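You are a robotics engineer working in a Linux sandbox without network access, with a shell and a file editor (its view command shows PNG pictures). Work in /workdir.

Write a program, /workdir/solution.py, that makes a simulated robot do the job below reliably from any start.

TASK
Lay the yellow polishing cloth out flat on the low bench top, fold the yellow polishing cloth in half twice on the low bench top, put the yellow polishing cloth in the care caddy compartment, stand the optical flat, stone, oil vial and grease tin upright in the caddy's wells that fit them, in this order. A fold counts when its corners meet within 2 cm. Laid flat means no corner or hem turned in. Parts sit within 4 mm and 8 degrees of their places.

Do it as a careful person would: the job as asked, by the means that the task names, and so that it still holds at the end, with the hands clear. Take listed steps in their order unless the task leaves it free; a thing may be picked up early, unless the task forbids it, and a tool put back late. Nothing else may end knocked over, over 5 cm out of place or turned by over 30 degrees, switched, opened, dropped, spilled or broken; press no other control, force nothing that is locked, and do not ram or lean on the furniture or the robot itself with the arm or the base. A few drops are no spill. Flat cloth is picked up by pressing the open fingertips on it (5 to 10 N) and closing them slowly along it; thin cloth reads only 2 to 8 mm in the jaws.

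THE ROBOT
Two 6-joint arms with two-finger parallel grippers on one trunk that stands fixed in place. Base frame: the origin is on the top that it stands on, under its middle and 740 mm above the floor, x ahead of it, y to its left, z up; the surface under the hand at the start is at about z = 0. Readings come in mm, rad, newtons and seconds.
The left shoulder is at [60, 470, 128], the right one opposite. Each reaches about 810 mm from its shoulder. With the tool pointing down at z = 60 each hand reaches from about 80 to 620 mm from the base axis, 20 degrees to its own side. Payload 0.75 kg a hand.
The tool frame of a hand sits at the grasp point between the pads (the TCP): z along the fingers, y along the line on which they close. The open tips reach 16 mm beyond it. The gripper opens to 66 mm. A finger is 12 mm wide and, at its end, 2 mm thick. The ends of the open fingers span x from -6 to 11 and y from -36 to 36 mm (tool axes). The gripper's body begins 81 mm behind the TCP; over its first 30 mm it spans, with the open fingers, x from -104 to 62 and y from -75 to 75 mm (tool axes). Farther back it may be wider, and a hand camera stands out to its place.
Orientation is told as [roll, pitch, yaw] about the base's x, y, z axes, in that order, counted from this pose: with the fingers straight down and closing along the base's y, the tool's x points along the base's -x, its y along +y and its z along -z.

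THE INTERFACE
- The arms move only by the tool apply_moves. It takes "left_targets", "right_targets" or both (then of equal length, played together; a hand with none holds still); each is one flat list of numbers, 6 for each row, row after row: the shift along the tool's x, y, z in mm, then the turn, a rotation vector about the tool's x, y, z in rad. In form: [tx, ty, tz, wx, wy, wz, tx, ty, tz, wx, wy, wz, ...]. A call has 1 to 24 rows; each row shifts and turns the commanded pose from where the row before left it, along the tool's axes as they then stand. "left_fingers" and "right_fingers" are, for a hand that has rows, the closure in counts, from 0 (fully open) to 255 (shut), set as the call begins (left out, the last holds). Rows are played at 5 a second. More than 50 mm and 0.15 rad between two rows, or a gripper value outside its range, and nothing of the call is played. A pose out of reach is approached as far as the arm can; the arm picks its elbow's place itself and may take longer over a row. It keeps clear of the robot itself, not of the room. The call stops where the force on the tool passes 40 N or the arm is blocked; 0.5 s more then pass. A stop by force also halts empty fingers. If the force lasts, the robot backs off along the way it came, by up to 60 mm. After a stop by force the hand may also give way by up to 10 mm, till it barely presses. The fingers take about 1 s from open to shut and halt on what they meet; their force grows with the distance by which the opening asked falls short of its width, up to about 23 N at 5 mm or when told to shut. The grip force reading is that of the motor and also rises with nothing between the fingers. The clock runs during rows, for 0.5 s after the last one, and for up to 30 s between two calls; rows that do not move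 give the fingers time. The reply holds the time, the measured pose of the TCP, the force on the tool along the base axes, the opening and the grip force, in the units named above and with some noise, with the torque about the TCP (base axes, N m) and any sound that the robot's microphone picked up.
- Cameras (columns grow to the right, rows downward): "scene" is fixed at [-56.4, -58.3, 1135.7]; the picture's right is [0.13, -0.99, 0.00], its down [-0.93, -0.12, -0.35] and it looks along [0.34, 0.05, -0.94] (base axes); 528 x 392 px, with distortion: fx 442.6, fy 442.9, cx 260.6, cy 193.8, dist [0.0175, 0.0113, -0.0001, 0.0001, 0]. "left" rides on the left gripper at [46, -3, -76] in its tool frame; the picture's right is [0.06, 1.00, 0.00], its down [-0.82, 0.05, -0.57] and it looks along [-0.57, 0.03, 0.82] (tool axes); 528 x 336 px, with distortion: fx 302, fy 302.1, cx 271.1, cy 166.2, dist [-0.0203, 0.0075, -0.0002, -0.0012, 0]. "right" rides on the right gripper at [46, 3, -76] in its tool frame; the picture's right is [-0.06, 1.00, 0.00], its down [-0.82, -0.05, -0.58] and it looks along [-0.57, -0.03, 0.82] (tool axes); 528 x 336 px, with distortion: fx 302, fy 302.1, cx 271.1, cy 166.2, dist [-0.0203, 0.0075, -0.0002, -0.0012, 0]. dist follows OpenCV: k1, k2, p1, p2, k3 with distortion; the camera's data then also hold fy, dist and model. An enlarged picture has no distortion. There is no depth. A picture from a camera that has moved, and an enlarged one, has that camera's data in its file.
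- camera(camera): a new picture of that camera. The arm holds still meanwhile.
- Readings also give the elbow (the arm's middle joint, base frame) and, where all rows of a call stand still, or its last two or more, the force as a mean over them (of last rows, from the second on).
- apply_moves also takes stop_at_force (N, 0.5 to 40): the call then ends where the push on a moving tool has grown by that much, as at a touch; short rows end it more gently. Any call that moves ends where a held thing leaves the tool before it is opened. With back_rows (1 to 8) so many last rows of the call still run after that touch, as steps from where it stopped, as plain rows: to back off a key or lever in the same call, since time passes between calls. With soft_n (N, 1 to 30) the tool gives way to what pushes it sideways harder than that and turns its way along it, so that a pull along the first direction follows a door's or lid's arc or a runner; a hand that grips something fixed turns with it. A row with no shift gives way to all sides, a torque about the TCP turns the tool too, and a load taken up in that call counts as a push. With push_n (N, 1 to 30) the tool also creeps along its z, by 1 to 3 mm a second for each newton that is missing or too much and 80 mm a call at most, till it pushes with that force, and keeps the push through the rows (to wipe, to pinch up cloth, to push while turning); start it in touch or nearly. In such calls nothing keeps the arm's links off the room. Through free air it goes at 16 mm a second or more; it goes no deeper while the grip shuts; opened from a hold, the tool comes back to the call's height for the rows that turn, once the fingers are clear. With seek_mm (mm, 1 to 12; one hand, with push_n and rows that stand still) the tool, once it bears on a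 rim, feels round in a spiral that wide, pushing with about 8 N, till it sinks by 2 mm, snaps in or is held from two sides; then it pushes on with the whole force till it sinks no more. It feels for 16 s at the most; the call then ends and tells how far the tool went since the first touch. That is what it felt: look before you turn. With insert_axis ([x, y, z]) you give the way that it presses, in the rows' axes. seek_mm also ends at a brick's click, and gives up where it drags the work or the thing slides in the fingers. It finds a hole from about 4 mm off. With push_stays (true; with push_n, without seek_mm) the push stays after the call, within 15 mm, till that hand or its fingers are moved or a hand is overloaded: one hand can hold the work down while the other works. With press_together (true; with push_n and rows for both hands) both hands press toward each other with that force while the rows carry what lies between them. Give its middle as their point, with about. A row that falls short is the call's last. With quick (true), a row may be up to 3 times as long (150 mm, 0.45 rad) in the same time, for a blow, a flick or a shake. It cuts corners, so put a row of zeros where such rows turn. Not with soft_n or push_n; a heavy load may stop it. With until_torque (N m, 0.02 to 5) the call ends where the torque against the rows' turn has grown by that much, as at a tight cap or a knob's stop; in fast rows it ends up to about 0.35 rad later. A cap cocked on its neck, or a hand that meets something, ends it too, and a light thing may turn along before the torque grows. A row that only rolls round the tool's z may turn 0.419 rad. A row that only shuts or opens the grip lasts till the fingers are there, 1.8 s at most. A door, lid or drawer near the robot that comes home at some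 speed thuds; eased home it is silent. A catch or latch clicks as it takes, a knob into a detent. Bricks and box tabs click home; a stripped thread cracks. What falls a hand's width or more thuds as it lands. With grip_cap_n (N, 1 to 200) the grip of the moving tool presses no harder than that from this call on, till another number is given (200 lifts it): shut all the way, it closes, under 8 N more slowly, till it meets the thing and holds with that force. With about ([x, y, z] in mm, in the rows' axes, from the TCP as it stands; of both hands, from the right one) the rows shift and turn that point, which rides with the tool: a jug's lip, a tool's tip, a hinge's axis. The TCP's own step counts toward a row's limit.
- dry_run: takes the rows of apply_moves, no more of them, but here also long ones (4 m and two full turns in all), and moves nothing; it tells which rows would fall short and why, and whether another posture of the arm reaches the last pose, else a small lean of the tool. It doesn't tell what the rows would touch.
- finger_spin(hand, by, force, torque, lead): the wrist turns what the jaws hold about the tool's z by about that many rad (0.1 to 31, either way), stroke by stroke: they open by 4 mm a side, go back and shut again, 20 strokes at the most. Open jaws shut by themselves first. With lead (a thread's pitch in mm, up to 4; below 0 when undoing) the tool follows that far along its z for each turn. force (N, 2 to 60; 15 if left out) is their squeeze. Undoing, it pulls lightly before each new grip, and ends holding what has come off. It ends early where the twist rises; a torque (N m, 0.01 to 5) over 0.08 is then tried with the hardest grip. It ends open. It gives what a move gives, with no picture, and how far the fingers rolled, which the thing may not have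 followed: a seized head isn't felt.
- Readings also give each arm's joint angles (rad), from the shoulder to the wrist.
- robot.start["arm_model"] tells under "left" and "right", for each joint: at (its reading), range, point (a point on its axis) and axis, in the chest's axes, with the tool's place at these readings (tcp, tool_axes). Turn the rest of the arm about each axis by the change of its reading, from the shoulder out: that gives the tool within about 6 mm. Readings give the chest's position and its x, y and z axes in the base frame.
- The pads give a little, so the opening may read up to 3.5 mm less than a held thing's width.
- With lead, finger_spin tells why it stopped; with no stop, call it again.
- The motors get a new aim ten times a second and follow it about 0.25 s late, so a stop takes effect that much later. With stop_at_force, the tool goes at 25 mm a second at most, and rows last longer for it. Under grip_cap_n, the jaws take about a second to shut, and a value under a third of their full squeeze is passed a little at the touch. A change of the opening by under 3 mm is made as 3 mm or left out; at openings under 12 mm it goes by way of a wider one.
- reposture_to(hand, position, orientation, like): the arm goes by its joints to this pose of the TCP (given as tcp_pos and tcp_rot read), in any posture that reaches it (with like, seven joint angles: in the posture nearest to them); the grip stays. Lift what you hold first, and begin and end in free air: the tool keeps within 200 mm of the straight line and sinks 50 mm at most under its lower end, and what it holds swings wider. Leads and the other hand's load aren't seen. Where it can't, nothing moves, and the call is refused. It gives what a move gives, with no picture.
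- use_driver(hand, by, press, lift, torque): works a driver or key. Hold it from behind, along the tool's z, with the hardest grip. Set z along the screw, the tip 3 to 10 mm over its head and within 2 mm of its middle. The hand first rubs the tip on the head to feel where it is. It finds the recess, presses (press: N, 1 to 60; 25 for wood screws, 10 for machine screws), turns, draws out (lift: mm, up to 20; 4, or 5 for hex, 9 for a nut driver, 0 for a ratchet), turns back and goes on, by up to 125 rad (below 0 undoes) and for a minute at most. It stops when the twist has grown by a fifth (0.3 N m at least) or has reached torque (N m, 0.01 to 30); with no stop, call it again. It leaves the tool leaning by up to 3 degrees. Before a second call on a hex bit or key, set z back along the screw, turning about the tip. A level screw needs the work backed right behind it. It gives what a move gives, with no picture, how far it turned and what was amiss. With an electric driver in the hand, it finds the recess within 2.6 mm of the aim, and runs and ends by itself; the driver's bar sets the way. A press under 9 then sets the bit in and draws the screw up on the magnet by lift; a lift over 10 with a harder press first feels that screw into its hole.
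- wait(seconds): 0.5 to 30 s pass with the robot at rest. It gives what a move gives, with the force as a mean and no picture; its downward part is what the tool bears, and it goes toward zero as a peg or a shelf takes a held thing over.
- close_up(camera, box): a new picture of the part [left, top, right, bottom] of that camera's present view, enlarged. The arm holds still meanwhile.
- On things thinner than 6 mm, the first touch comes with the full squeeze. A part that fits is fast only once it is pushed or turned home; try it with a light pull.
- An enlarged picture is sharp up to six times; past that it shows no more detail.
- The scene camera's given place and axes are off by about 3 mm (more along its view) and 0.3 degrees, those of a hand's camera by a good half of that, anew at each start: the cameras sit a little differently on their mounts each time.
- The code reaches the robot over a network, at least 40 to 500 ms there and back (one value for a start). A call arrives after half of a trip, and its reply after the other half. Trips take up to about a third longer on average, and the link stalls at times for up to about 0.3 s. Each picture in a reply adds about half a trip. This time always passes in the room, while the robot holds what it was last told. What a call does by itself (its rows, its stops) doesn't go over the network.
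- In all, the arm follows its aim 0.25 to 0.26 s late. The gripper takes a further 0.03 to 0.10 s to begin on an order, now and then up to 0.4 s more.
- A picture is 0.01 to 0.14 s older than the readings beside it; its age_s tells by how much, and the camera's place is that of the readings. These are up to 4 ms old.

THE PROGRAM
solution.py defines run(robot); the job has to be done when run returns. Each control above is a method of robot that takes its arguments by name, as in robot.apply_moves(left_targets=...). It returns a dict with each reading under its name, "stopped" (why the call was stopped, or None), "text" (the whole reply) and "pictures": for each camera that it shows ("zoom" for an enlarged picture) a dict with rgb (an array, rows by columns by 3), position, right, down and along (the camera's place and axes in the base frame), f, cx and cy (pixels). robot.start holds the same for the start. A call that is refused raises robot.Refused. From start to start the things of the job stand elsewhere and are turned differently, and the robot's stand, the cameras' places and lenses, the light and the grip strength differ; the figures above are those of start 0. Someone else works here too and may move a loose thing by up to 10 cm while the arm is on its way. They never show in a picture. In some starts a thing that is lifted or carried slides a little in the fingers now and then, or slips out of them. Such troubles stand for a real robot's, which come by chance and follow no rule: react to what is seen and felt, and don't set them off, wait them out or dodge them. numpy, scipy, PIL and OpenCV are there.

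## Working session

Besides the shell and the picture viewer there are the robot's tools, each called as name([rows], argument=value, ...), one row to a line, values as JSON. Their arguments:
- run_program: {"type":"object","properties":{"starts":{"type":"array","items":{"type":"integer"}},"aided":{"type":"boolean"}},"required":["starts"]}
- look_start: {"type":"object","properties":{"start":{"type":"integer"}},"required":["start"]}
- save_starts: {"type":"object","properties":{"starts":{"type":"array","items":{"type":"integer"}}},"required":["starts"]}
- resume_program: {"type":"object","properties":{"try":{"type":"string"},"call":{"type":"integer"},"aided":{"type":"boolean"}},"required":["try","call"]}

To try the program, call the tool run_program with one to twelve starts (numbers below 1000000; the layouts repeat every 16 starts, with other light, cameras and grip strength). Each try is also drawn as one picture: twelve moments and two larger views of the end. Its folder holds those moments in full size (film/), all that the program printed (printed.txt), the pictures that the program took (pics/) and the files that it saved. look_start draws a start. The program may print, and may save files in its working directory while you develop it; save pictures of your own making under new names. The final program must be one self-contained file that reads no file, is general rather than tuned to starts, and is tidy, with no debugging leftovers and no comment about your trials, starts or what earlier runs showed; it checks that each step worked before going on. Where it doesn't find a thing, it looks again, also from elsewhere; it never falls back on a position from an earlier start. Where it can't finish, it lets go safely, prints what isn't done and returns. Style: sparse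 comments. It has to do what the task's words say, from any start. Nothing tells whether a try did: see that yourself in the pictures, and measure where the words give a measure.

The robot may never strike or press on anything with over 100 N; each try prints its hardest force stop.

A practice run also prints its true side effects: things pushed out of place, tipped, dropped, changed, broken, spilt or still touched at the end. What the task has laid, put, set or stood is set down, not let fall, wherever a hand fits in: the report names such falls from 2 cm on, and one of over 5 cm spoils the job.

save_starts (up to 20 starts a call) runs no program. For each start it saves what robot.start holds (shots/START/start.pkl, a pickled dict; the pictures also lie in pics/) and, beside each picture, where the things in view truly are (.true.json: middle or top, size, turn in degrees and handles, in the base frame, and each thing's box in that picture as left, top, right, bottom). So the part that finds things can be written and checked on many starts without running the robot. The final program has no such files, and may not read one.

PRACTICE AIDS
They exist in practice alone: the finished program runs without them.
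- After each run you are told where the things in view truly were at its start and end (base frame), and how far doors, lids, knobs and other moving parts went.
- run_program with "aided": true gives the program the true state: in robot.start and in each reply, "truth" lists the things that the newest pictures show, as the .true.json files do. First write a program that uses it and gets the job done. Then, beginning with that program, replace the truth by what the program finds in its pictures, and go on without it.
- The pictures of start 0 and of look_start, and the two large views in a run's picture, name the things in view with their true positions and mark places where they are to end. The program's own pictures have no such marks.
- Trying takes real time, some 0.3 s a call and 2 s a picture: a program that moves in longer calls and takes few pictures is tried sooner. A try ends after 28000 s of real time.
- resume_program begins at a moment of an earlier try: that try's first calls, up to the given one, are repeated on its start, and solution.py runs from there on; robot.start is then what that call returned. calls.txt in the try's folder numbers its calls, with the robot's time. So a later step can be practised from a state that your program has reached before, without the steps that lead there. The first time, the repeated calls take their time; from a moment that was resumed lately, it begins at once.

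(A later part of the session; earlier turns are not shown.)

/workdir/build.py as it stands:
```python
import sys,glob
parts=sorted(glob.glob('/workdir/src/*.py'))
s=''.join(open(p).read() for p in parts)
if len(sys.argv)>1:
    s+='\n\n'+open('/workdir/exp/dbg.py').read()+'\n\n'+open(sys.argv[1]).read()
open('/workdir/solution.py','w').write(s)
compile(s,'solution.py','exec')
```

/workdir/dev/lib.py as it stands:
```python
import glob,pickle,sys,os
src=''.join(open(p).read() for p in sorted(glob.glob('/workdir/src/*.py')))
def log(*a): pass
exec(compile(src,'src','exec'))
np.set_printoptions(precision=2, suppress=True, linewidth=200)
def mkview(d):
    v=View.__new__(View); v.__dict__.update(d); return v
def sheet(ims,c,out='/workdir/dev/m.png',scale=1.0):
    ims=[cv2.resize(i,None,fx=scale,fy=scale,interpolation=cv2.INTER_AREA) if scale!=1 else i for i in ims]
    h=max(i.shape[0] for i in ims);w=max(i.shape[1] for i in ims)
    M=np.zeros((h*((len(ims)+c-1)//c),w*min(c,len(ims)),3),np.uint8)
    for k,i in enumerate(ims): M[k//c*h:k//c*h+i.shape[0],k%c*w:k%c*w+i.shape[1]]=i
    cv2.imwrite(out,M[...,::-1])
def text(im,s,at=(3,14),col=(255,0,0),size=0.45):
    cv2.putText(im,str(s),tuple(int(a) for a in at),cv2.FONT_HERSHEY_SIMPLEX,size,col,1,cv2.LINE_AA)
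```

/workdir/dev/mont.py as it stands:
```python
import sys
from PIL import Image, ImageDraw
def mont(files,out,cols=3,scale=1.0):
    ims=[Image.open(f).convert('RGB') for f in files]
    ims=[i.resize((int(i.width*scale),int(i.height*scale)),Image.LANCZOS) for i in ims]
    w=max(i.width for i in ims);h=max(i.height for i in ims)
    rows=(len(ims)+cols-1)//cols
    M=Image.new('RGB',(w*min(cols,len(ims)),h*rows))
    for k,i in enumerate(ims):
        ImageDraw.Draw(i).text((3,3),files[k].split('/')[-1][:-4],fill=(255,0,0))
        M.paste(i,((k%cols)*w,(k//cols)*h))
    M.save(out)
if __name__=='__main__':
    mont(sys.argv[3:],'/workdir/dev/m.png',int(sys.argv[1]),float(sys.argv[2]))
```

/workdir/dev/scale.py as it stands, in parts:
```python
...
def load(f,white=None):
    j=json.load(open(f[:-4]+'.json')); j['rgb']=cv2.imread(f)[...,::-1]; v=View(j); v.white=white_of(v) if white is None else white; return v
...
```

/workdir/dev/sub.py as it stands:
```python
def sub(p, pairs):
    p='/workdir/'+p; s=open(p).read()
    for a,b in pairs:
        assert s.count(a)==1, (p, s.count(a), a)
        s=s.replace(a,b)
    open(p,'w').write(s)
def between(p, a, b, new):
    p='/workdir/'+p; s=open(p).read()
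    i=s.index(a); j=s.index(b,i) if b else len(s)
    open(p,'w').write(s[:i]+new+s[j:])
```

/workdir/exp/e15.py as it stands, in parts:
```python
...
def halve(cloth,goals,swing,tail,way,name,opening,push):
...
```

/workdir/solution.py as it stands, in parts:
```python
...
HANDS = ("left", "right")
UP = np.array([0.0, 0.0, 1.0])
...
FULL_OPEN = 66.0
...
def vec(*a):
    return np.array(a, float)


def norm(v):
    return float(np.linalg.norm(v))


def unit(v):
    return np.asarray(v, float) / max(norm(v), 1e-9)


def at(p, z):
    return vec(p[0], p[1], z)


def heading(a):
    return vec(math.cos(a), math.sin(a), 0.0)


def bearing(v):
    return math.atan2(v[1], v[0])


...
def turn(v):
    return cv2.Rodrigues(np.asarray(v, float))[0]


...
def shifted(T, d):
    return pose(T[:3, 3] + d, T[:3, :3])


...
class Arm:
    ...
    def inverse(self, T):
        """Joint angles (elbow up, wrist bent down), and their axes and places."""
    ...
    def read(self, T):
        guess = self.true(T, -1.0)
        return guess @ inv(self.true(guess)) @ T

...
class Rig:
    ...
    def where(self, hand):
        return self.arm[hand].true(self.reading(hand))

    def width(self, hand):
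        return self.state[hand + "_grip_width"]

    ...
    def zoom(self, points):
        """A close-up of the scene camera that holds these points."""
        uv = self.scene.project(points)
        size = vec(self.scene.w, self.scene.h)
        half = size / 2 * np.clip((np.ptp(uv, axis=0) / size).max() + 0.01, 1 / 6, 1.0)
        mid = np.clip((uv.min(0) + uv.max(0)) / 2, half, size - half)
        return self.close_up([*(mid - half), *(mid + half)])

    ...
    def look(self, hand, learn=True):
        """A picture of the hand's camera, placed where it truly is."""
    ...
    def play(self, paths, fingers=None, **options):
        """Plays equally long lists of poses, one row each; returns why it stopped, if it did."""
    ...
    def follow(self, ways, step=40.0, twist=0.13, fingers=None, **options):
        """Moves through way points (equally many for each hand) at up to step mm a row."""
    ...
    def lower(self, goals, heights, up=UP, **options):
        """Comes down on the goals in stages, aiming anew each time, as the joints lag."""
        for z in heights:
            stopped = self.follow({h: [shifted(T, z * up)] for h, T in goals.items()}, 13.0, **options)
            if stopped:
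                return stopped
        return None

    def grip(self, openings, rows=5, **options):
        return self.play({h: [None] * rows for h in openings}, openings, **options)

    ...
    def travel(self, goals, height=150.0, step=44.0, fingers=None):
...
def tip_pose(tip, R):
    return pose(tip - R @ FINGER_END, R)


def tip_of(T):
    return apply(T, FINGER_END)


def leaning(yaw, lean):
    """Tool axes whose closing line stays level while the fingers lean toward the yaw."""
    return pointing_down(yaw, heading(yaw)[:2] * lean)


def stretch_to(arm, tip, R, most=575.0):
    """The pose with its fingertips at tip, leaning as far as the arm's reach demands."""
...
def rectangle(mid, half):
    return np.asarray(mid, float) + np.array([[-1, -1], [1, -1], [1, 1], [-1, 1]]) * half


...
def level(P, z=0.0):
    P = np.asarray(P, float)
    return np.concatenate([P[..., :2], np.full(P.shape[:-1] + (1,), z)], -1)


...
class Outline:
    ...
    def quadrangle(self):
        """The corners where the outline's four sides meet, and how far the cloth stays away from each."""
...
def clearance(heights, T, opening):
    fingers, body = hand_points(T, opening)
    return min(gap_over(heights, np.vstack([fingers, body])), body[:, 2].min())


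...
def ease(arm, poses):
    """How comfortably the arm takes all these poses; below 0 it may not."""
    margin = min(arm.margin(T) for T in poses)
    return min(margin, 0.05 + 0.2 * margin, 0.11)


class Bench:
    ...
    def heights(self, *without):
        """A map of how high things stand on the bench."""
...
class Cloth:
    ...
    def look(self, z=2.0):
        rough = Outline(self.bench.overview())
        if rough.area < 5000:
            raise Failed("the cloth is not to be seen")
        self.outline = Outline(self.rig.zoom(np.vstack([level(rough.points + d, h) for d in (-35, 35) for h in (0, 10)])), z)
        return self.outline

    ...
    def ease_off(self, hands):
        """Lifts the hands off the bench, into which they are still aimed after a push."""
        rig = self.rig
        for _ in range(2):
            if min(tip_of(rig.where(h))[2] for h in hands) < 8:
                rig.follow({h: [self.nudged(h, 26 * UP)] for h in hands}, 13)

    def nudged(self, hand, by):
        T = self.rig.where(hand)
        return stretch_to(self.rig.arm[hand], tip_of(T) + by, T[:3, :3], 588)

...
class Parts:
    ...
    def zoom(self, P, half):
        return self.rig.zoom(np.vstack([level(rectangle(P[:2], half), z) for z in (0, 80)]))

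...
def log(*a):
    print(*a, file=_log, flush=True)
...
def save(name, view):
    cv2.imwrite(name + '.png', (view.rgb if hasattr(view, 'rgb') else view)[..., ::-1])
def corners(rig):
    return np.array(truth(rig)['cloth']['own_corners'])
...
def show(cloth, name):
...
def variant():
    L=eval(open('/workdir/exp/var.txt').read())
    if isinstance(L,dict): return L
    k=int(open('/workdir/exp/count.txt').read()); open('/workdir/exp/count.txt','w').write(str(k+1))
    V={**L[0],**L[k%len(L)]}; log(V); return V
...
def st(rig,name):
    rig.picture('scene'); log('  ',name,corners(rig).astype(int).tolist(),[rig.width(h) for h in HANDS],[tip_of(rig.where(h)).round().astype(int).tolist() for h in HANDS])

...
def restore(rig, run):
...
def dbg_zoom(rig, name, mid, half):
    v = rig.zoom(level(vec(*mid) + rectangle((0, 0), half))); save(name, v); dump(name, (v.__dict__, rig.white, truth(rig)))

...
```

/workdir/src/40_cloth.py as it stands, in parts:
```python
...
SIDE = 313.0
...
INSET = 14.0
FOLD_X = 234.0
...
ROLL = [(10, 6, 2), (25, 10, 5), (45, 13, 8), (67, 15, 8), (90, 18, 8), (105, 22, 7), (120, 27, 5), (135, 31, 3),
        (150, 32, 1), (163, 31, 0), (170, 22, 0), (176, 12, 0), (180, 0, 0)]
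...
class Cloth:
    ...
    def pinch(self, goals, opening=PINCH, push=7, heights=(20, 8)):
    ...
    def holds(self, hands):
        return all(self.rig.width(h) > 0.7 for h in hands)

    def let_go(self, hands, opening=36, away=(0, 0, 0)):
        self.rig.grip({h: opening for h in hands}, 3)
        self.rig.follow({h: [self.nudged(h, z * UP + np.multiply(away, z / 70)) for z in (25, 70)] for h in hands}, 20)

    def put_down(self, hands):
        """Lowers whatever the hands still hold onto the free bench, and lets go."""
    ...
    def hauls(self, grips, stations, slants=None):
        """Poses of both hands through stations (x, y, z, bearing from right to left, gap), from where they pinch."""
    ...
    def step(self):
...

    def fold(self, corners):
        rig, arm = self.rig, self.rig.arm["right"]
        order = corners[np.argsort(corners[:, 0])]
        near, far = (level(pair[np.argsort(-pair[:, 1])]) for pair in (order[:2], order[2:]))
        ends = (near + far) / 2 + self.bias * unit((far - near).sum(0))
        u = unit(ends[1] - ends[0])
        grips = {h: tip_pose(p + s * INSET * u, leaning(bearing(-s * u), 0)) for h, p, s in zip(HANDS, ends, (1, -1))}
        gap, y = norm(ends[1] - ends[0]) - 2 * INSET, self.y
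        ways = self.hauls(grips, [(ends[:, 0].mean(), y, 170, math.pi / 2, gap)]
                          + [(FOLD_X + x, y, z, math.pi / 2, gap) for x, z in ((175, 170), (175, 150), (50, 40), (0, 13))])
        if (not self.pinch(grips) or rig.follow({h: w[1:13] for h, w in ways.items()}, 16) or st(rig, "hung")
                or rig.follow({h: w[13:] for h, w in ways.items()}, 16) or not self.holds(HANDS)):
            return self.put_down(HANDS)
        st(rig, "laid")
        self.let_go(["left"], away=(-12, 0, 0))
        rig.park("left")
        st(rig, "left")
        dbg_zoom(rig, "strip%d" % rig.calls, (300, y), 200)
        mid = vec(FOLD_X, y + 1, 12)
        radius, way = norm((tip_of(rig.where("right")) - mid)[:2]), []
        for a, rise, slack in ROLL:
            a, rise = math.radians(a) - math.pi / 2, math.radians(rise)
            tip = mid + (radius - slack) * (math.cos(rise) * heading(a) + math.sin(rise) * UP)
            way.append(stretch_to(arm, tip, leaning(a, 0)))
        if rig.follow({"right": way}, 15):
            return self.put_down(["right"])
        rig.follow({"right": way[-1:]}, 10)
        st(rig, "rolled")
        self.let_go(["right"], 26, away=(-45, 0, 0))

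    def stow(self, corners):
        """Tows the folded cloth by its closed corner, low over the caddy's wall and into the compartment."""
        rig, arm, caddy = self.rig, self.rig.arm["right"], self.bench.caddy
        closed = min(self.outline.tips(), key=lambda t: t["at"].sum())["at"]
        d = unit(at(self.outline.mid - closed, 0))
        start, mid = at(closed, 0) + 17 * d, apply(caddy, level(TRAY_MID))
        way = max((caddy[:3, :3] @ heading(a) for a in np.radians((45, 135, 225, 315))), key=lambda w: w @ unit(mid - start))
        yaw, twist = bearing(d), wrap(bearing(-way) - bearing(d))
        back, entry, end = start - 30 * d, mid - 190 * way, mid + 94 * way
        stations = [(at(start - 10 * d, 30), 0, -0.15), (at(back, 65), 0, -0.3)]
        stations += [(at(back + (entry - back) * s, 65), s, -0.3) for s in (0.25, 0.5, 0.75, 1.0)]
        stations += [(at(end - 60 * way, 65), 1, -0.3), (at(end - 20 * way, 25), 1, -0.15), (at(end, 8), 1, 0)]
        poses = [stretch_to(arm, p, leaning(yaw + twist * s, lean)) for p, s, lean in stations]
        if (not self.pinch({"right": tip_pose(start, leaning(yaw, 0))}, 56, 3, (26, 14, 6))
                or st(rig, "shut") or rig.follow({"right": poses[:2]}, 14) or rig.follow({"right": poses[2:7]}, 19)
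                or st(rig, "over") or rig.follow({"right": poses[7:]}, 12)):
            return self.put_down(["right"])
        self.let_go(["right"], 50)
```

View /workdir/dev/m.png

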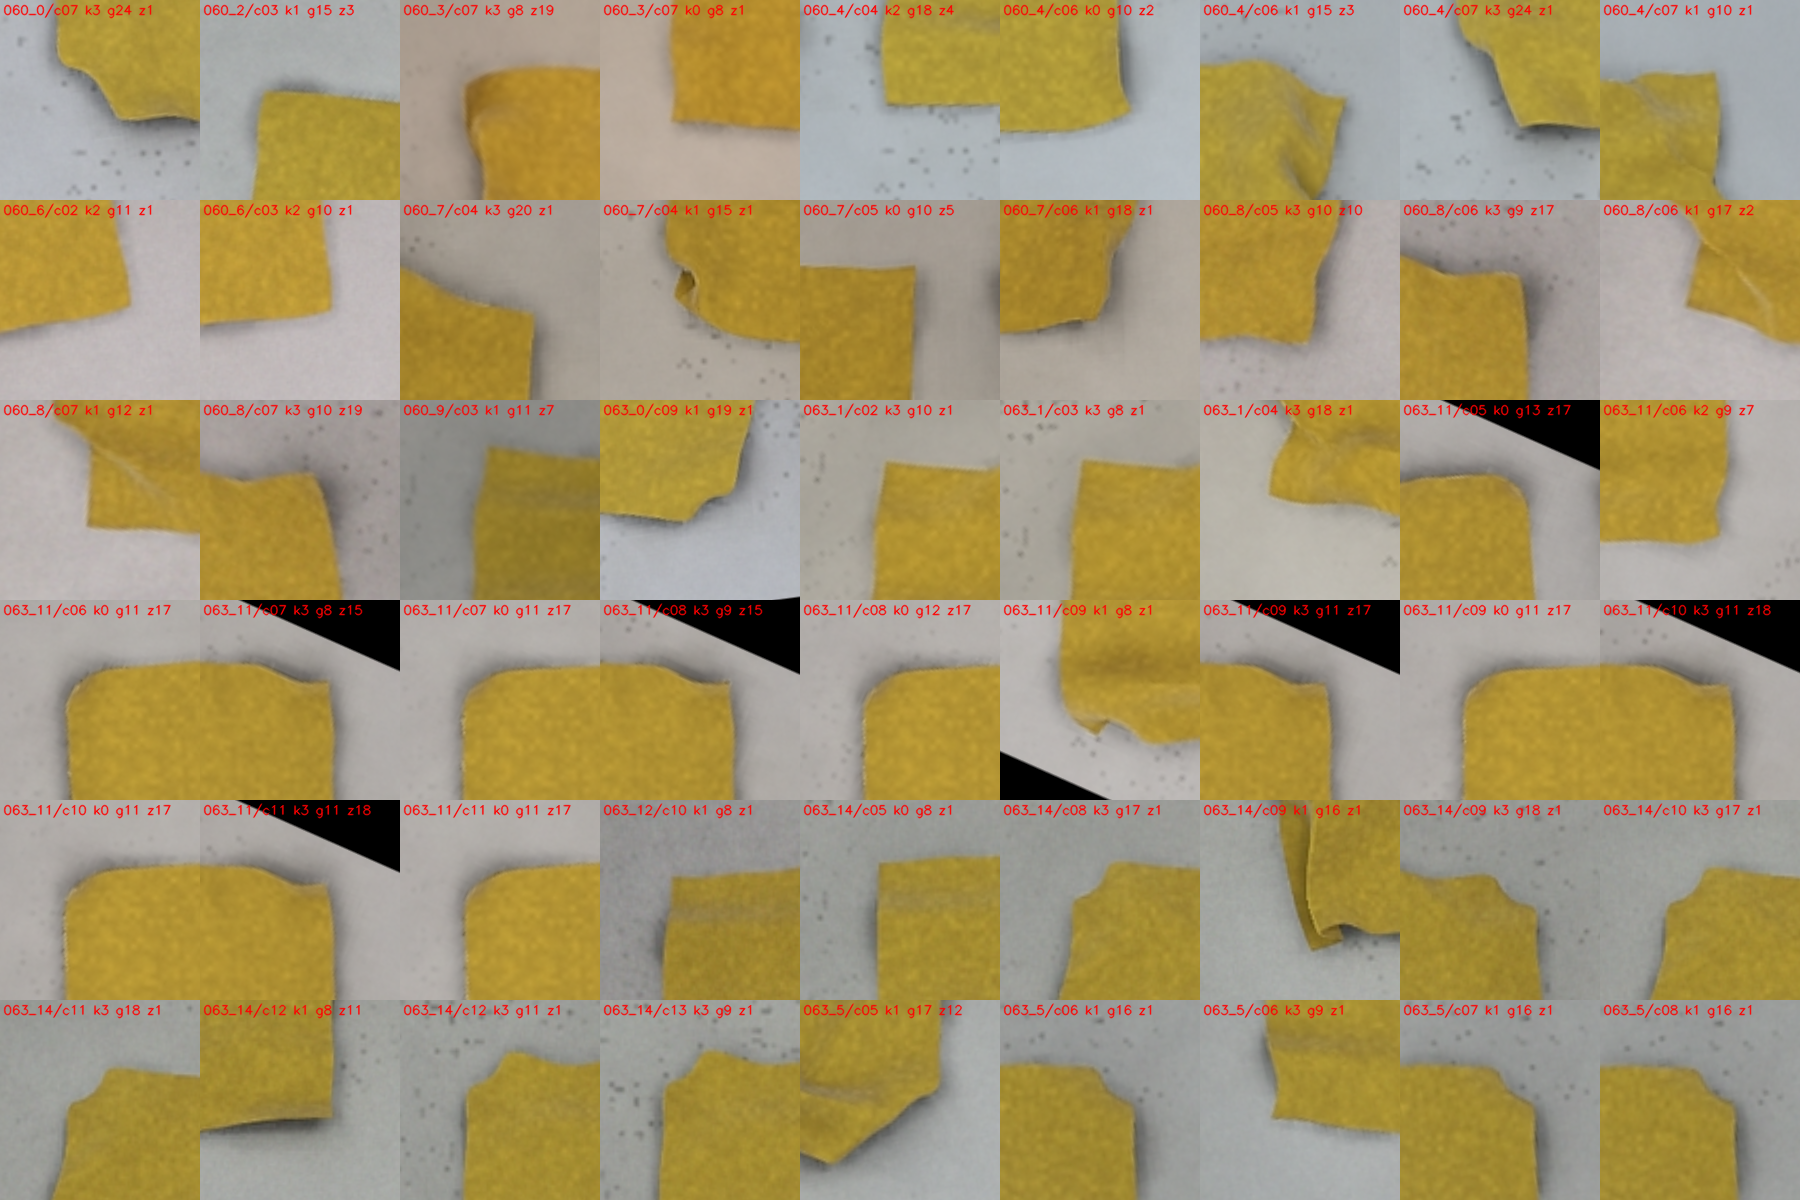

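```bash
cd /workdir; for a in 060_start7/c04 060_start7/c06 063_start11/c06 063_start11/c07 063_start5/c06 063_start14/c08 060_start4/c07 060_start0/c07 063_start0/c09 063_start14/c02 063_start4/c02 063_start1/c02 063_start8/c02; do d=${a%/*}; c=${a#*/}; echo -n "$a: "; grep -h "^$c area" runs/$d/log.txt | tr '\n' ' '; grep -h "^$c \[" runs/$d/log.txt; done; ls runs/063_start5 | head -40 | tr '\n' ' '; cat runs/063_start5/cal.pkl | wc -c
```

```text
060_start7/c04: c04 area 88145 t 344.9 call 177 c04 [[166, -190, 1], [222, 105, 1], [493, 99, 1], [411, -194, 1]] sides [300.3 271.1 304.3 245. ] 0.91 top 18.0
060_start7/c06: c06 area 95636 t 459.3 call 229 c06 [[514, -196, 1], [206, -168, 1], [199, 120, 1], [512, 110, 1]] sides [309.3 288.1 313.2 306. ] 0.99 top 16.0
063_start11/c06: c06 area 92754 t 566.9 call 304 c06 [[484, 101, 17], [178, 93, 1], [199, -215, 7], [424, -136, 1]] sides [306.5 308.8 238.5 245. ] 0.95 top 17.0
063_start11/c07: c07 area 97010 t 620.8 call 329 c07 [[480, 100, 17], [175, 103, 2], [177, -208, 1], [480, -203, 15]] sides [305.4 311.  303.4 303. ] 0.98 top 17.0
063_start5/c06: c06 area 96812 t 540.9 call 265 c06 [[480, 104, 7], [465, -187, 1], [170, -203, 1], [178, 108, 1]] sides [291.4 295.4 311.1 302.1] 0.98 top 11.0
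063_start14/c08: c08 area 94828 t 547.8 call 261 c08 [[496, -220, 2], [182, -191, 1], [219, 111, 5], [499, 75, 1]] sides [315.3 304.3 282.3 295. ] 0.98 top 16.0
060_start4/c07: c07 area 94126 t 514.8 call 252 c07 [[226, -225, 1], [519, -195, 1], [516, 110, 1], [221, 54, 1]] sides [294.5 305.  300.3 279. ] 0.97 top 16.0
060_start0/c07: c07 area 86062 t 527.3 call 265 c07 [[468, 93, 1], [544, -187, 1], [237, -256, 6], [229, 31, 1]] sides [290.1 314.7 287.2 246.9] 0.87 top 19.0
063_start0/c09: c09 area 85094 t 646.7 call 324 c09 [[302, 173, 1], [265, -127, 1], [538, -198, 3], [536, 111, 2]] sides [302.3 282.1 309.  242.1] 0.87 top 30.0
063_start14/c02: c02 area 93450 t 235.2 call 123 c02 [[239, -219, 1], [210, 93, 1], [521, 109, 1], [549, -190, 9]] sides [313.3 311.4 300.4 311.5] 0.96 top 9.0
063_start4/c02: c02 area 96348 t 261.2 call 145 c02 [[201, -176, 10], [512, -195, 2], [532, 118, 6], [219, 133, 9]] sides [311.7 313.7 313.4 309.5] 0.99 top 12.0
063_start1/c02: c02 area 94006 t 275.1 call 134 c02 [[508, -204, 1], [197, -209, 1], [198, 99, 1], [507, 103, 1]] sides [311. 308. 309. 307.] 0.97 top 9.0
063_start8/c02: c02 area 95597 t 230.0 call 133 c02 [[509, -199, 1], [509, 114, 1], [194, 115, 2], [206, -182, 23]] sides [313.  315.  298.  304.3] 0.98 top 23.0
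bench.pkl c00.pkl c00.png c01.pkl c01.png c02.pkl c02.png c03.pkl c03.png c04.pkl c04.png c05.pkl c05.png c06.pkl c06.png c07.pkl c07.png c08.pkl c08.png c09.pkl c09.png c10.pkl c10.png cal.pkl calls.txt film film.png log.txt low01.png low02.png low03.png low04.png low05.png low06.png low07.png low08.png low09.png low10.png low11.png low12.png 2993794
```

```bash
cd /workdir; cat > exp/e48.py <<'E'
def setup(robot, RUN):
    rig = Rig(robot); restore(rig, RUN); bench = Bench(rig)
    bench.home, bench.caddy, bench.board, bench.parts, y = pickle.load(open('/workdir/runs/%s/bench.pkl' % RUN, 'rb'))
    return rig, bench, Cloth(bench)

def main(robot):
    V = variant(); rig, bench, cloth = setup(robot, V['run'])
    sh = cloth.look(); Q, gaps = sh.quadrangle(); log(Q, gaps); show(cloth, 'c0')
    k = int(np.argmax(gaps)); c = at(Q[k], 0); d = at(unit(Q.mean(0) - Q[k]), 0); n = np.cross(UP, d)
    own = int(np.argmin(np.linalg.norm(corners(rig) - c, axis=1))); hand = 'left' if c[1] > -45 else 'right'; arm = rig.arm[hand]
    def R(across):
        a = bearing(d) + (0 if across else math.pi / 2)
        return max((leaning(a + f, 0) for f in (0, math.pi)), key=lambda R: ease(arm, [tip_pose(c + 40 * d, R)]) - 0.01 * abs(arm.inverse(tip_pose(c + 40 * d, R))[0][5]))
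    def say(cmd):
        p = tip_of(rig.where(hand)) - c; i = rig.calls
        v = rig.zoom(level(c[:2] + 25 * d[:2] + rectangle((0, 0), 50))); save('z%03d' % i, v); e = corners(rig)[own] - c
        log(cmd, 'tip', vec(p @ d, p @ n, p[2]), 'w', rig.width(hand), 'corner', vec(e @ d, e @ n, e[2]), i)
    Rn = R(V.get('across', 0))
    for cmd in V['do']:
        if cmd[0] == 'go':
            T = tip_pose(c + cmd[1] * d, Rn)
            rig.travel({hand: shifted(T, 50 * UP)}, 130, fingers={hand: cmd[2]}); rig.lower({hand: T}, (26, 15))
        if cmd[0] == 'to':
            rig.follow({hand: [tip_pose(c + cmd[1] * d + cmd[2] * UP, Rn)]}, 8)
        if cmd[0] == 'press':
            rig.play({hand: [None] * 7}, push_n=cmd[1])
        if cmd[0] == 'slide':
            rig.follow({hand: [cloth.nudged(hand, cmd[1] * d)]}, 5, push_n=cmd[2])
        if cmd[0] == 'grip':
            rig.grip({hand: cmd[1]}, 6, **({'push_n': cmd[2]} if cmd[2] else {}))
        if cmd[0] == 'off':
            cloth.ease_off([hand])
        if cmd[0] == 'up':
            rig.follow({hand: [cloth.nudged(hand, cmd[1] * UP)]}, 20)
        say(cmd)
    rig.follow({hand: [cloth.nudged(hand, 50 * UP)]}, 20)
    sh = cloth.look(); log(sh.quadrangle()[1]); show(cloth, 'c1'); say('end')
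E
cat > exp/var.txt <<'E'
[{'run': '063_start5', 'do': [('go', 40, 0), ('to', 40, 6), ('press', 6), ('slide', 22, 6), ('off',), ('to', 42, 22), ('to', 42, 6), ('press', 6), ('slide', 10, 6), ('slide', -36, 6), ('off',)]},
 {'across': 1, 'do': [('go', 48, 48), ('to', 48, 6), ('press', 6), ('grip', 0, 6), ('grip', 60, 6), ('off',)]},
 {'do': [('go', 55, 0), ('to', 55, 6), ('press', 6), ('off',), ('to', 42, 20), ('to', 42, 5), ('press', 6), ('off',), ('to', 32, 20), ('to', 32, 5), ('press', 6), ('off',), ('to', 22, 20), ('to', 22, 5), ('press', 6), ('off',), ('to', 12, 20), ('to', 12, 5), ('press', 6), ('off',)]}]
E
echo 0 > exp/count.txt; python3 build.py exp/e48.py; python3 -c "import ast;ast.parse(open('solution.py').read())"; sed -n 262,267p runs/063_start5/calls.txt
```

```text
262 539.6 s apply_moves
263 540.9 s apply_moves
264 541.3 s camera
265 541.7 s close_up
266 548.1 s apply_moves
267 549.5 s apply_moves
```

resume_program(try="063_start5", call=265, aided=true)

```text
start 5: the program ran to its end; ended at 587 s after 36 calls; force stops 0; side effects: none; picture: runs/066_start5/film.png
truly, at the start (base frame, mm): yellow polishing cloth middle [487.0, 410.0, 19.0], its own corners [[534.0, 423.0, 1.0], [481.0, 524.0, 1.0], [548.0, 390.0, 8.0], [447.0, 286.0, 1.0]], 21% lying open; low bench top top [230.0, -200.0, 0.0], turned 90.0 degrees; care caddy compartment top [359.0, -232.0, 5.0], turned -152.0 degrees; wooden care caddy middle [375.0, -263.0, 11.0], turned -152.0 degrees; round optical flat middle [297.0, 409.0, 25.0], turned 175.0 degrees; red deburring stone middle [246.0, 251.0, 9.0], turned 9.0 degrees; small oil vial middle [178.0, 307.0, 54.0], turned 43.0 degrees; small grease tin middle [205.0, 390.0, 36.0], turned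 99.0 degrees; grey care kit board middle [218.0, 356.0, 9.0], turned 70.0 degrees
truly, at the end (base frame, mm): yellow polishing cloth middle [337.0, -60.0, 2.0], its own corners [[491.0, 92.0, 10.0], [477.0, -202.0, 1.0], [180.0, -213.0, 1.0], [186.0, 96.0, 4.0]], 99% lying open; low bench top top [230.0, -200.0, 0.0], turned 90.0 degrees; care caddy compartment top [357.0, -433.0, 5.0], turned -152.0 degrees; wooden care caddy middle [374.0, -464.0, 11.0], turned -152.0 degrees; round optical flat middle [297.0, 409.0, 25.0], turned 175.0 degrees; red deburring stone middle [246.0, 251.0, 9.0], turned 9.0 degrees; small oil vial middle [178.0, 307.0, 54.0], turned 43.0 degrees; small grease tin middle [205.0, 390.0, 36.0], turned 99.0 degrees; grey care kit board middle [218.0, 356.0, 9.0], turned 70.0 degrees
```

```bash
cd /workdir; cat runs/066_start5/log.txt | cut -c1-220; python3 dev/mont.py 4 0.6 runs/066_start5/z*.png
```

```text
{'run': '063_start5', 'do': [('go', 40, 0), ('to', 40, 6), ('press', 6), ('slide', 22, 6), ('off',), ('to', 42, 22), ('to', 42, 6), ('press', 6), ('slide', 10, 6), ('slide', -36, 6), ('off',)]}
[[ 172.9 -208.1]
 [ 486.2 -206. ]
 [ 484.7  102.5]
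 [ 173.2  108.9]] [ 4.4 16.2  2.1 10.1]
c0 [[480, 104, 7], [465, -187, 1], [170, -203, 1], [178, 108, 1]] sides [291.4 295.4 311.1 302.1] 0.98 top 11.0
c0 area 96782 t 541.7 call 3
('go', 40, 0) tip [41.3 -0.8 14.9] w 0.0 corner [28.4  1.4  1. ] 7
('to', 40, 6) tip [41.1  1.7  5.6] w 0.0 corner [28.4  1.4  1. ] 9
('press', 6) tip [40.5 -1.  -1.1] w 0.0 corner [26.3 -0.7  1. ] 11
('slide', 22, 6) tip [53.6 -1.9 -0.9] w 0.0 corner [39.  -0.8  1. ] 13
('off',) tip [61.2  7.4 32. ] w 0.0 corner [31.2  1.4  1. ] 16
('to', 42, 22) tip [43.8 -3.4 32.8] w 0.0 corner [31.2  1.4  1. ] 18
('to', 42, 6) tip [42.1 -2.4 13.8] w 0.0 corner [31.2  1.4  1. ] 20
('press', 6) tip [40.6 -5.5 -1. ] w 0.0 corner [29.8 -1.4  1. ] 22
('slide', 10, 6) tip [40.8 -5.5 -1. ] w 0.0 corner [29.8 -1.4  1. ] 24
('slide', -36, 6) tip [21.3 -4.7 -0.8] w 0.0 corner [10.7 -0.6  1. ] 26
('off',) tip [15.3  2.4 29.1] w 0.0 corner [9.3 3.6 1. ] 29
[ 3.9 14.4  1.4  7.1]
c1 [[491, 92, 10], [477, -202, 1], [180, -213, 1], [186, 96, 4]] sides [294.5 297.2 309.1 305.1] 0.99 top 12.0
c1 area 97192 t 585.7 call 35
end tip [-159.6  564.4  233. ] w 0.0 corner [9.3 3.6 1. ] 35
```

View /workdir/dev/m.png

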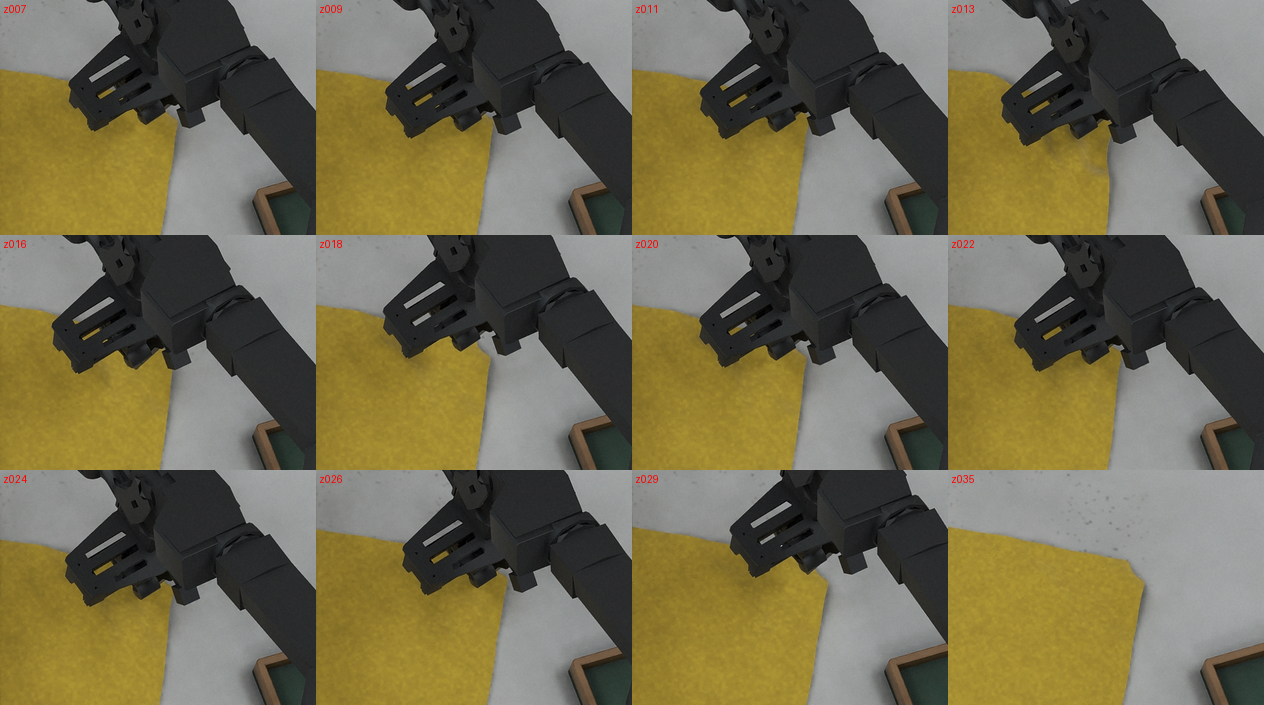

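```bash
cd /workdir/dev; cat > /tmp/ed.py <<'E'
from sub import *
between('src/40_cloth.py', "    def fold(self, corners):", "    def stow(self, corners):", '''    def halve(self, corners, way=-1, end=FOLD_X, spare=0.0):
        """Lifts the cloth by a ridge across it and lays it down double, the lower layer longer by twice spare."""
        rig, order = self.rig, corners[np.argsort(corners[:, 0])]
        near, far = (level(pair[np.argsort(-pair[:, 1])]) for pair in (order[:2], order[2:]))
        ends = (near + far) / 2 - way * spare * unit((far - near).sum(0))
        u = unit(ends[1] - ends[0])
        grips = {h: tip_pose(p + s * INSET * u, leaning(bearing(-s * u), 0)) for h, p, s in zip(HANDS, ends, (1, -1))}
        gap, leg = norm(ends[1] - ends[0]) - 2 * INSET, SIDE / 2 + spare
        stations = [(way * (end - ends[:, 0].mean()), leg + 14), (leg + 19, leg + 14), (leg + 19, leg - 6), (50, 40), (0, 13)]
        ways = self.hauls(grips, [(end - way * back, self.y, z, math.pi / 2, gap) for back, z in stations])
        if (not self.pinch(grips) or rig.follow({h: w[1:13] for h, w in ways.items()}, 16) or st(rig, "hung")
                or rig.follow({h: w[13:] for h, w in ways.items()}, 16) or not self.holds(HANDS)):
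            return self.put_down(HANDS)
        st(rig, "laid")
        return True

    def turn_over(self, corners, corner):
        """Doubles the cloth so that this corner lies upside down and sticks out."""
        way = np.sign(corner[0] - corners[:, 0].mean())
        if self.halve(corners, way, 335 + 95 * way, 38.0):
            self.let_go(HANDS, away=(12 * way, 0, 0))

    def comb(self, corner, inward, flap, tilt=0.06):
        """Holds the cloth down with one finger while the other skims outward over a corner that is turned up."""
        rig, d, options = self.rig, at(inward, 0), []
        start = at(corner, 0) + (2 * flap + 10) * d
        for hand, flip, lean in itertools.product(HANDS, (1, -1), np.arange(-0.6, 0.61, 0.15)):
            T = tip_pose(start, turn(tilt * np.cross(UP, d)) @ leaning(bearing(d) + flip * math.pi / 2, lean))
            comfort = ease(rig.arm[hand], [T, shifted(T, 50 * UP), shifted(T, -40 * d)])
            if comfort > 0 and clearance(self.bench.heights(), T, FULL_OPEN) > 8:
                options.append((4 * comfort - abs(lean) - 0.1 * abs(rig.arm[hand].inverse(T)[0][5]), hand, T))
        if not options:
            return
        _, hand, T = max(options, key=lambda option: option[0])
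        rig.travel({hand: shifted(T, 50 * UP)}, 130, fingers={hand: 6})
        rig.lower({hand: T}, (20, 7))
        rig.play({hand: [None] * 5}, push_n=4, insert_axis=(-T[2, :3]).tolist())
        log("  comb", hand, tip_of(rig.where(hand)) - start, rig.width(hand))
        rig.play({hand: [self.nudged(hand, -s * d) for s in (12, 20, 28, 34, 40, 42, 42)]}, {hand: FULL_OPEN},
                 push_n=4, insert_axis=(-T[2, :3]).tolist())
        log("  combed", tip_of(rig.where(hand)) - start, rig.width(hand), rig.where(hand)[2, 1] * 66)
        self.ease_off([hand])

    def roll(self):
        rig, arm, y = self.rig, self.rig.arm["right"], self.y
        mid = vec(FOLD_X, y + 1, 12)
        radius, way = norm((tip_of(rig.where("right")) - mid)[:2]), []
        for a, rise, slack in ROLL:
            a, rise = math.radians(a) - math.pi / 2, math.radians(rise)
            tip = mid + (radius - slack) * (math.cos(rise) * heading(a) + math.sin(rise) * UP)
            way.append(stretch_to(arm, tip, leaning(a, 0)))
        if rig.follow({"right": way}, 15):
            return self.put_down(["right"])
        rig.follow({"right": way[-1:]}, 10)
        st(rig, "rolled")
        self.let_go(["right"], 26, away=(-45, 0, 0))

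''')
E
python3 /tmp/ed.py 2>&1 || PYTHONPATH=. python3 /tmp/ed.py; cd ..; cat > exp/e49.py <<'E'
def setup(robot, RUN):
    rig = Rig(robot); restore(rig, RUN); bench = Bench(rig)
    bench.home, bench.caddy, bench.board, bench.parts, y = pickle.load(open('/workdir/runs/%s/bench.pkl' % RUN, 'rb'))
    return rig, bench, Cloth(bench)

def main(robot):
    V = variant(); rig, bench, cloth = setup(robot, V['run'])
    sh = cloth.look(); Q, gaps = sh.quadrangle(); log(Q, gaps); show(cloth, 'c0')
    cloth.turn_over(Q, Q[np.argmax(gaps)])
    for i, tilt in enumerate((0.06, 0.1, 0.03, None)):
        sh = cloth.look(); Q, gaps = sh.quadrangle(); log(Q, gaps); show(cloth, 'c%d' % (i + 1))
        k = int(np.argmin(Q.sum(1))); dbg_zoom(rig, 'z%d' % i, Q[k], 50)
        if gaps[k] < 6 or tilt is None: break
        cloth.comb(Q[k], unit(unit(Q[k - 1] - Q[k]) + unit(Q[(k + 1) % 4] - Q[k])), gaps[k], tilt)
    cloth.step()
    sh = cloth.look(); Q, gaps = sh.quadrangle(); log(Q, gaps); show(cloth, 'c9')
E
echo "{'run': '063_start5'}" > exp/var.txt; python3 build.py exp/e49.py; grep -n "def halve" solution.py; cat dev/fake.py | head -50
```

```text
Traceback (most recent call last):
  File "/tmp/ed.py", line 1, in <module>
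    from sub import *
ModuleNotFoundError: No module named 'sub'
1657:    def halve(self, corners, way=-1, end=FOLD_X, spare=0.0):
from lib import *
class Fake:
    def __init__(s,k=0):
        s.start=pickle.load(open(f'/workdir/shots/{k}/start.pkl','rb'))
def fake_rig(k=0):
    rig=Rig.__new__(Rig); rig.robot=Fake(k); rig.state=dict(rig.robot.start)
    chest=np.array(rig.state['chest position'],float)
    rig.arm={h:Arm(rig.state['arm_model'][h],chest) for h in HANDS}; rig.scene=View(rig.state['pictures']['scene']); rig.speckles=None
    rig.mount_error={h:np.zeros(3) for h in HANDS}
    return rig
def put(rig,h,T):
    rig.state[h+'_tcp_pos']=T[:3,3].tolist(); rig.state[h+'_tcp_rot']=Rotation.from_matrix(T[:3,:3]@DOWN_AXES).as_euler('xyz').tolist()
if __name__=='__main__':
    rig=fake_rig(); h='right'; put(rig,h,pose(vec(230,-20,130),pointing_down(2.2,(0.3,0.1))))
    def play(paths,fingers=None,**o):
        for T in paths[h]:
            a=rig.arm[h]; print(T[:3,3],a.inverse(T)[0],round(a.margin(T),2),round(norm(T[:3,3]-a.hand*T[:3,2]-a.shoulder)))
        put(rig,h,T)
    rig.play=play; rig.park(h)
```

resume_program(try="063_start5", call=265, aided=true)

```text
start 5: the program ran to its end; ended at 735 s after 89 calls; force stops 0; side effects: none; picture: runs/067_start5/film.png
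truly, at the start (base frame, mm): yellow polishing cloth middle [487.0, 410.0, 19.0], its own corners [[534.0, 423.0, 1.0], [481.0, 524.0, 1.0], [548.0, 390.0, 8.0], [447.0, 286.0, 1.0]], 21% lying open; low bench top top [230.0, -200.0, 0.0], turned 90.0 degrees; care caddy compartment top [359.0, -232.0, 5.0], turned -152.0 degrees; wooden care caddy middle [375.0, -263.0, 11.0], turned -152.0 degrees; round optical flat middle [297.0, 409.0, 25.0], turned 175.0 degrees; red deburring stone middle [246.0, 251.0, 9.0], turned 9.0 degrees; small oil vial middle [178.0, 307.0, 54.0], turned 43.0 degrees; small grease tin middle [205.0, 390.0, 36.0], turned 99.0 degrees; grey care kit board middle [218.0, 356.0, 9.0], turned 70.0 degrees
truly, at the end (base frame, mm): yellow polishing cloth middle [330.0, -52.0, 1.0], its own corners [[174.0, 106.0, 2.0], [176.0, -203.0, 14.0], [485.0, -210.0, 2.0], [488.0, 103.0, 1.0]], 100% lying open; low bench top top [230.0, -200.0, 0.0], turned 90.0 degrees; care caddy compartment top [357.0, -433.0, 5.0], turned -152.0 degrees; wooden care caddy middle [374.0, -464.0, 11.0], turned -152.0 degrees; round optical flat middle [297.0, 409.0, 25.0], turned 175.0 degrees; red deburring stone middle [246.0, 251.0, 9.0], turned 9.0 degrees; small oil vial middle [178.0, 307.0, 54.0], turned 43.0 degrees; small grease tin middle [205.0, 390.0, 36.0], turned 99.0 degrees; grey care kit board middle [218.0, 356.0, 9.0], turned 70.0 degrees
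```

```bash
cd /workdir; cat runs/067_start5/log.txt | cut -c1-220; python3 dev/mont.py 4 0.8 runs/067_start5/c[0-9].png runs/067_start5/z*.png
```

```text
[[ 172.8 -208. ]
 [ 486.1 -206. ]
 [ 484.7  102.6]
 [ 173.6  109. ]] [ 4.4 16.2  2.2  9.9]
c0 [[480, 104, 7], [465, -187, 1], [170, -203, 1], [178, 108, 1]] sides [291.4 295.4 311.1 302.1] 0.98 top 11.0
c0 area 96780 t 541.7 call 3
  pinch [('left', array([-0.4,  1.2, -0.4]), 2.7), ('right', array([-0.2,  0.1, -0.3]), 2.7)]
   hung [[230, 109, 41], [204, -175, 57], [214, -199, 107], [211, 113, 107]] [2.7, 2.7] [[219, 98, 212], [218, -186, 213]]
   laid [[263, 111, 2], [272, -184, 14], [317, -200, 3], [324, 112, 7]] [2.7, 2.7] [[427, 97, 19], [426, -188, 14]]
[[ 261.4 -200.7]
 [ 446.4 -204.1]
 [ 448.5  111.9]
 [ 262.8  111.9]] [15.2  0.7  0.8  6.1]
c1 [[262, 110, 2], [272, -183, 14], [317, -200, 3], [323, 112, 6]] sides [293.4  49.3 312.1  61.2] 0.58 top 16.0
c1 area 57791 t 586.7 call 21
  comb right [ 0.7  1.6 -0.3] 5.1
  combed [-25.6 -26.2   1.2] 65.9 3.346736317122545
[[ 255.2 -207.7]
 [ 441.4 -213. ]
 [ 445.7  104.6]
 [ 261.3  105.2]] [11.7  0.7  0.4  5.5]
c2 [[260, 104, 2], [259, -199, 17], [312, -207, 3], [320, 105, 6]] sides [303.4  55.4 312.1  60.1] 0.59 top 17.0
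c2 area 58058 t 616.0 call 35
  comb right [ 0.2  0.6 -0.1] 6.5
  combed [-26.7 -27.8   3. ] 65.9 6.369447581272654
[[ 248.2 -217.2]
 [ 434.6 -222.8]
 [ 441.    94.9]
 [ 256.6   95.1]] [11.3  0.5  0.8  4. ]
c3 [[255, 94, 2], [252, -209, 16], [305, -217, 3], [315, 95, 6]] sides [303.3  55.2 312.2  60.1] 0.58 top 16.0
c3 area 58082 t 645.3 call 49
  comb right [ 0.5  2.1 -0.1] 6.2
  combed [-26.8 -25.1   0.8] 65.9 1.6830138710908324
[[ 242.7 -223.8]
 [ 429.3 -230. ]
 [ 438.4   86.8]
 [ 254.1   89.7]] [12.1  0.5  0.5  4.7]
c4 [[252, 88, 2], [246, -215, 17], [300, -222, 3], [312, 89, 6]] sides [303.4  56.2 311.2  60.1] 0.59 top 17.0
c4 area 58132 t 675.8 call 63
 pair 5.6 [ 246.8 -210.6] [256.3  85.4] 313 True
  plan (array([0., 0.]), array([0., 0.]), np.float64(-1.0), np.float64(2.0)) 0.0
  pinch [('left', array([-3.8,  0.2, -0.4]), 2.7), ('right', array([ 0.5,  0.1, -0.1]), 3.8)]
   hung [[572, 100, 310], [558, -181, 312], [604, -193, 70], [601, 115, 74]] [2.7, 2.2] [[575, 90, 331], [575, -177, 330]]
   down [[237, 111, 11], [222, -190, 17], [503, -201, 2], [498, 113, 1]] [2.7, 2.2] [[243, 92, 25], [245, -184, 26]]
[[ 176.6 -210.2]
 [ 488.5 -212.6]
 [ 494.   102.6]
 [ 176.5  104.5]] [7.3 2.5 6.8 2.7]
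c9 [[174, 106, 2], [176, -203, 14], [485, -210, 2], [488, 103, 1]] sides [309.2 309.3 313.  314. ] 1.0 top 14.0
c9 area 98645 t 733.5 call 89
```

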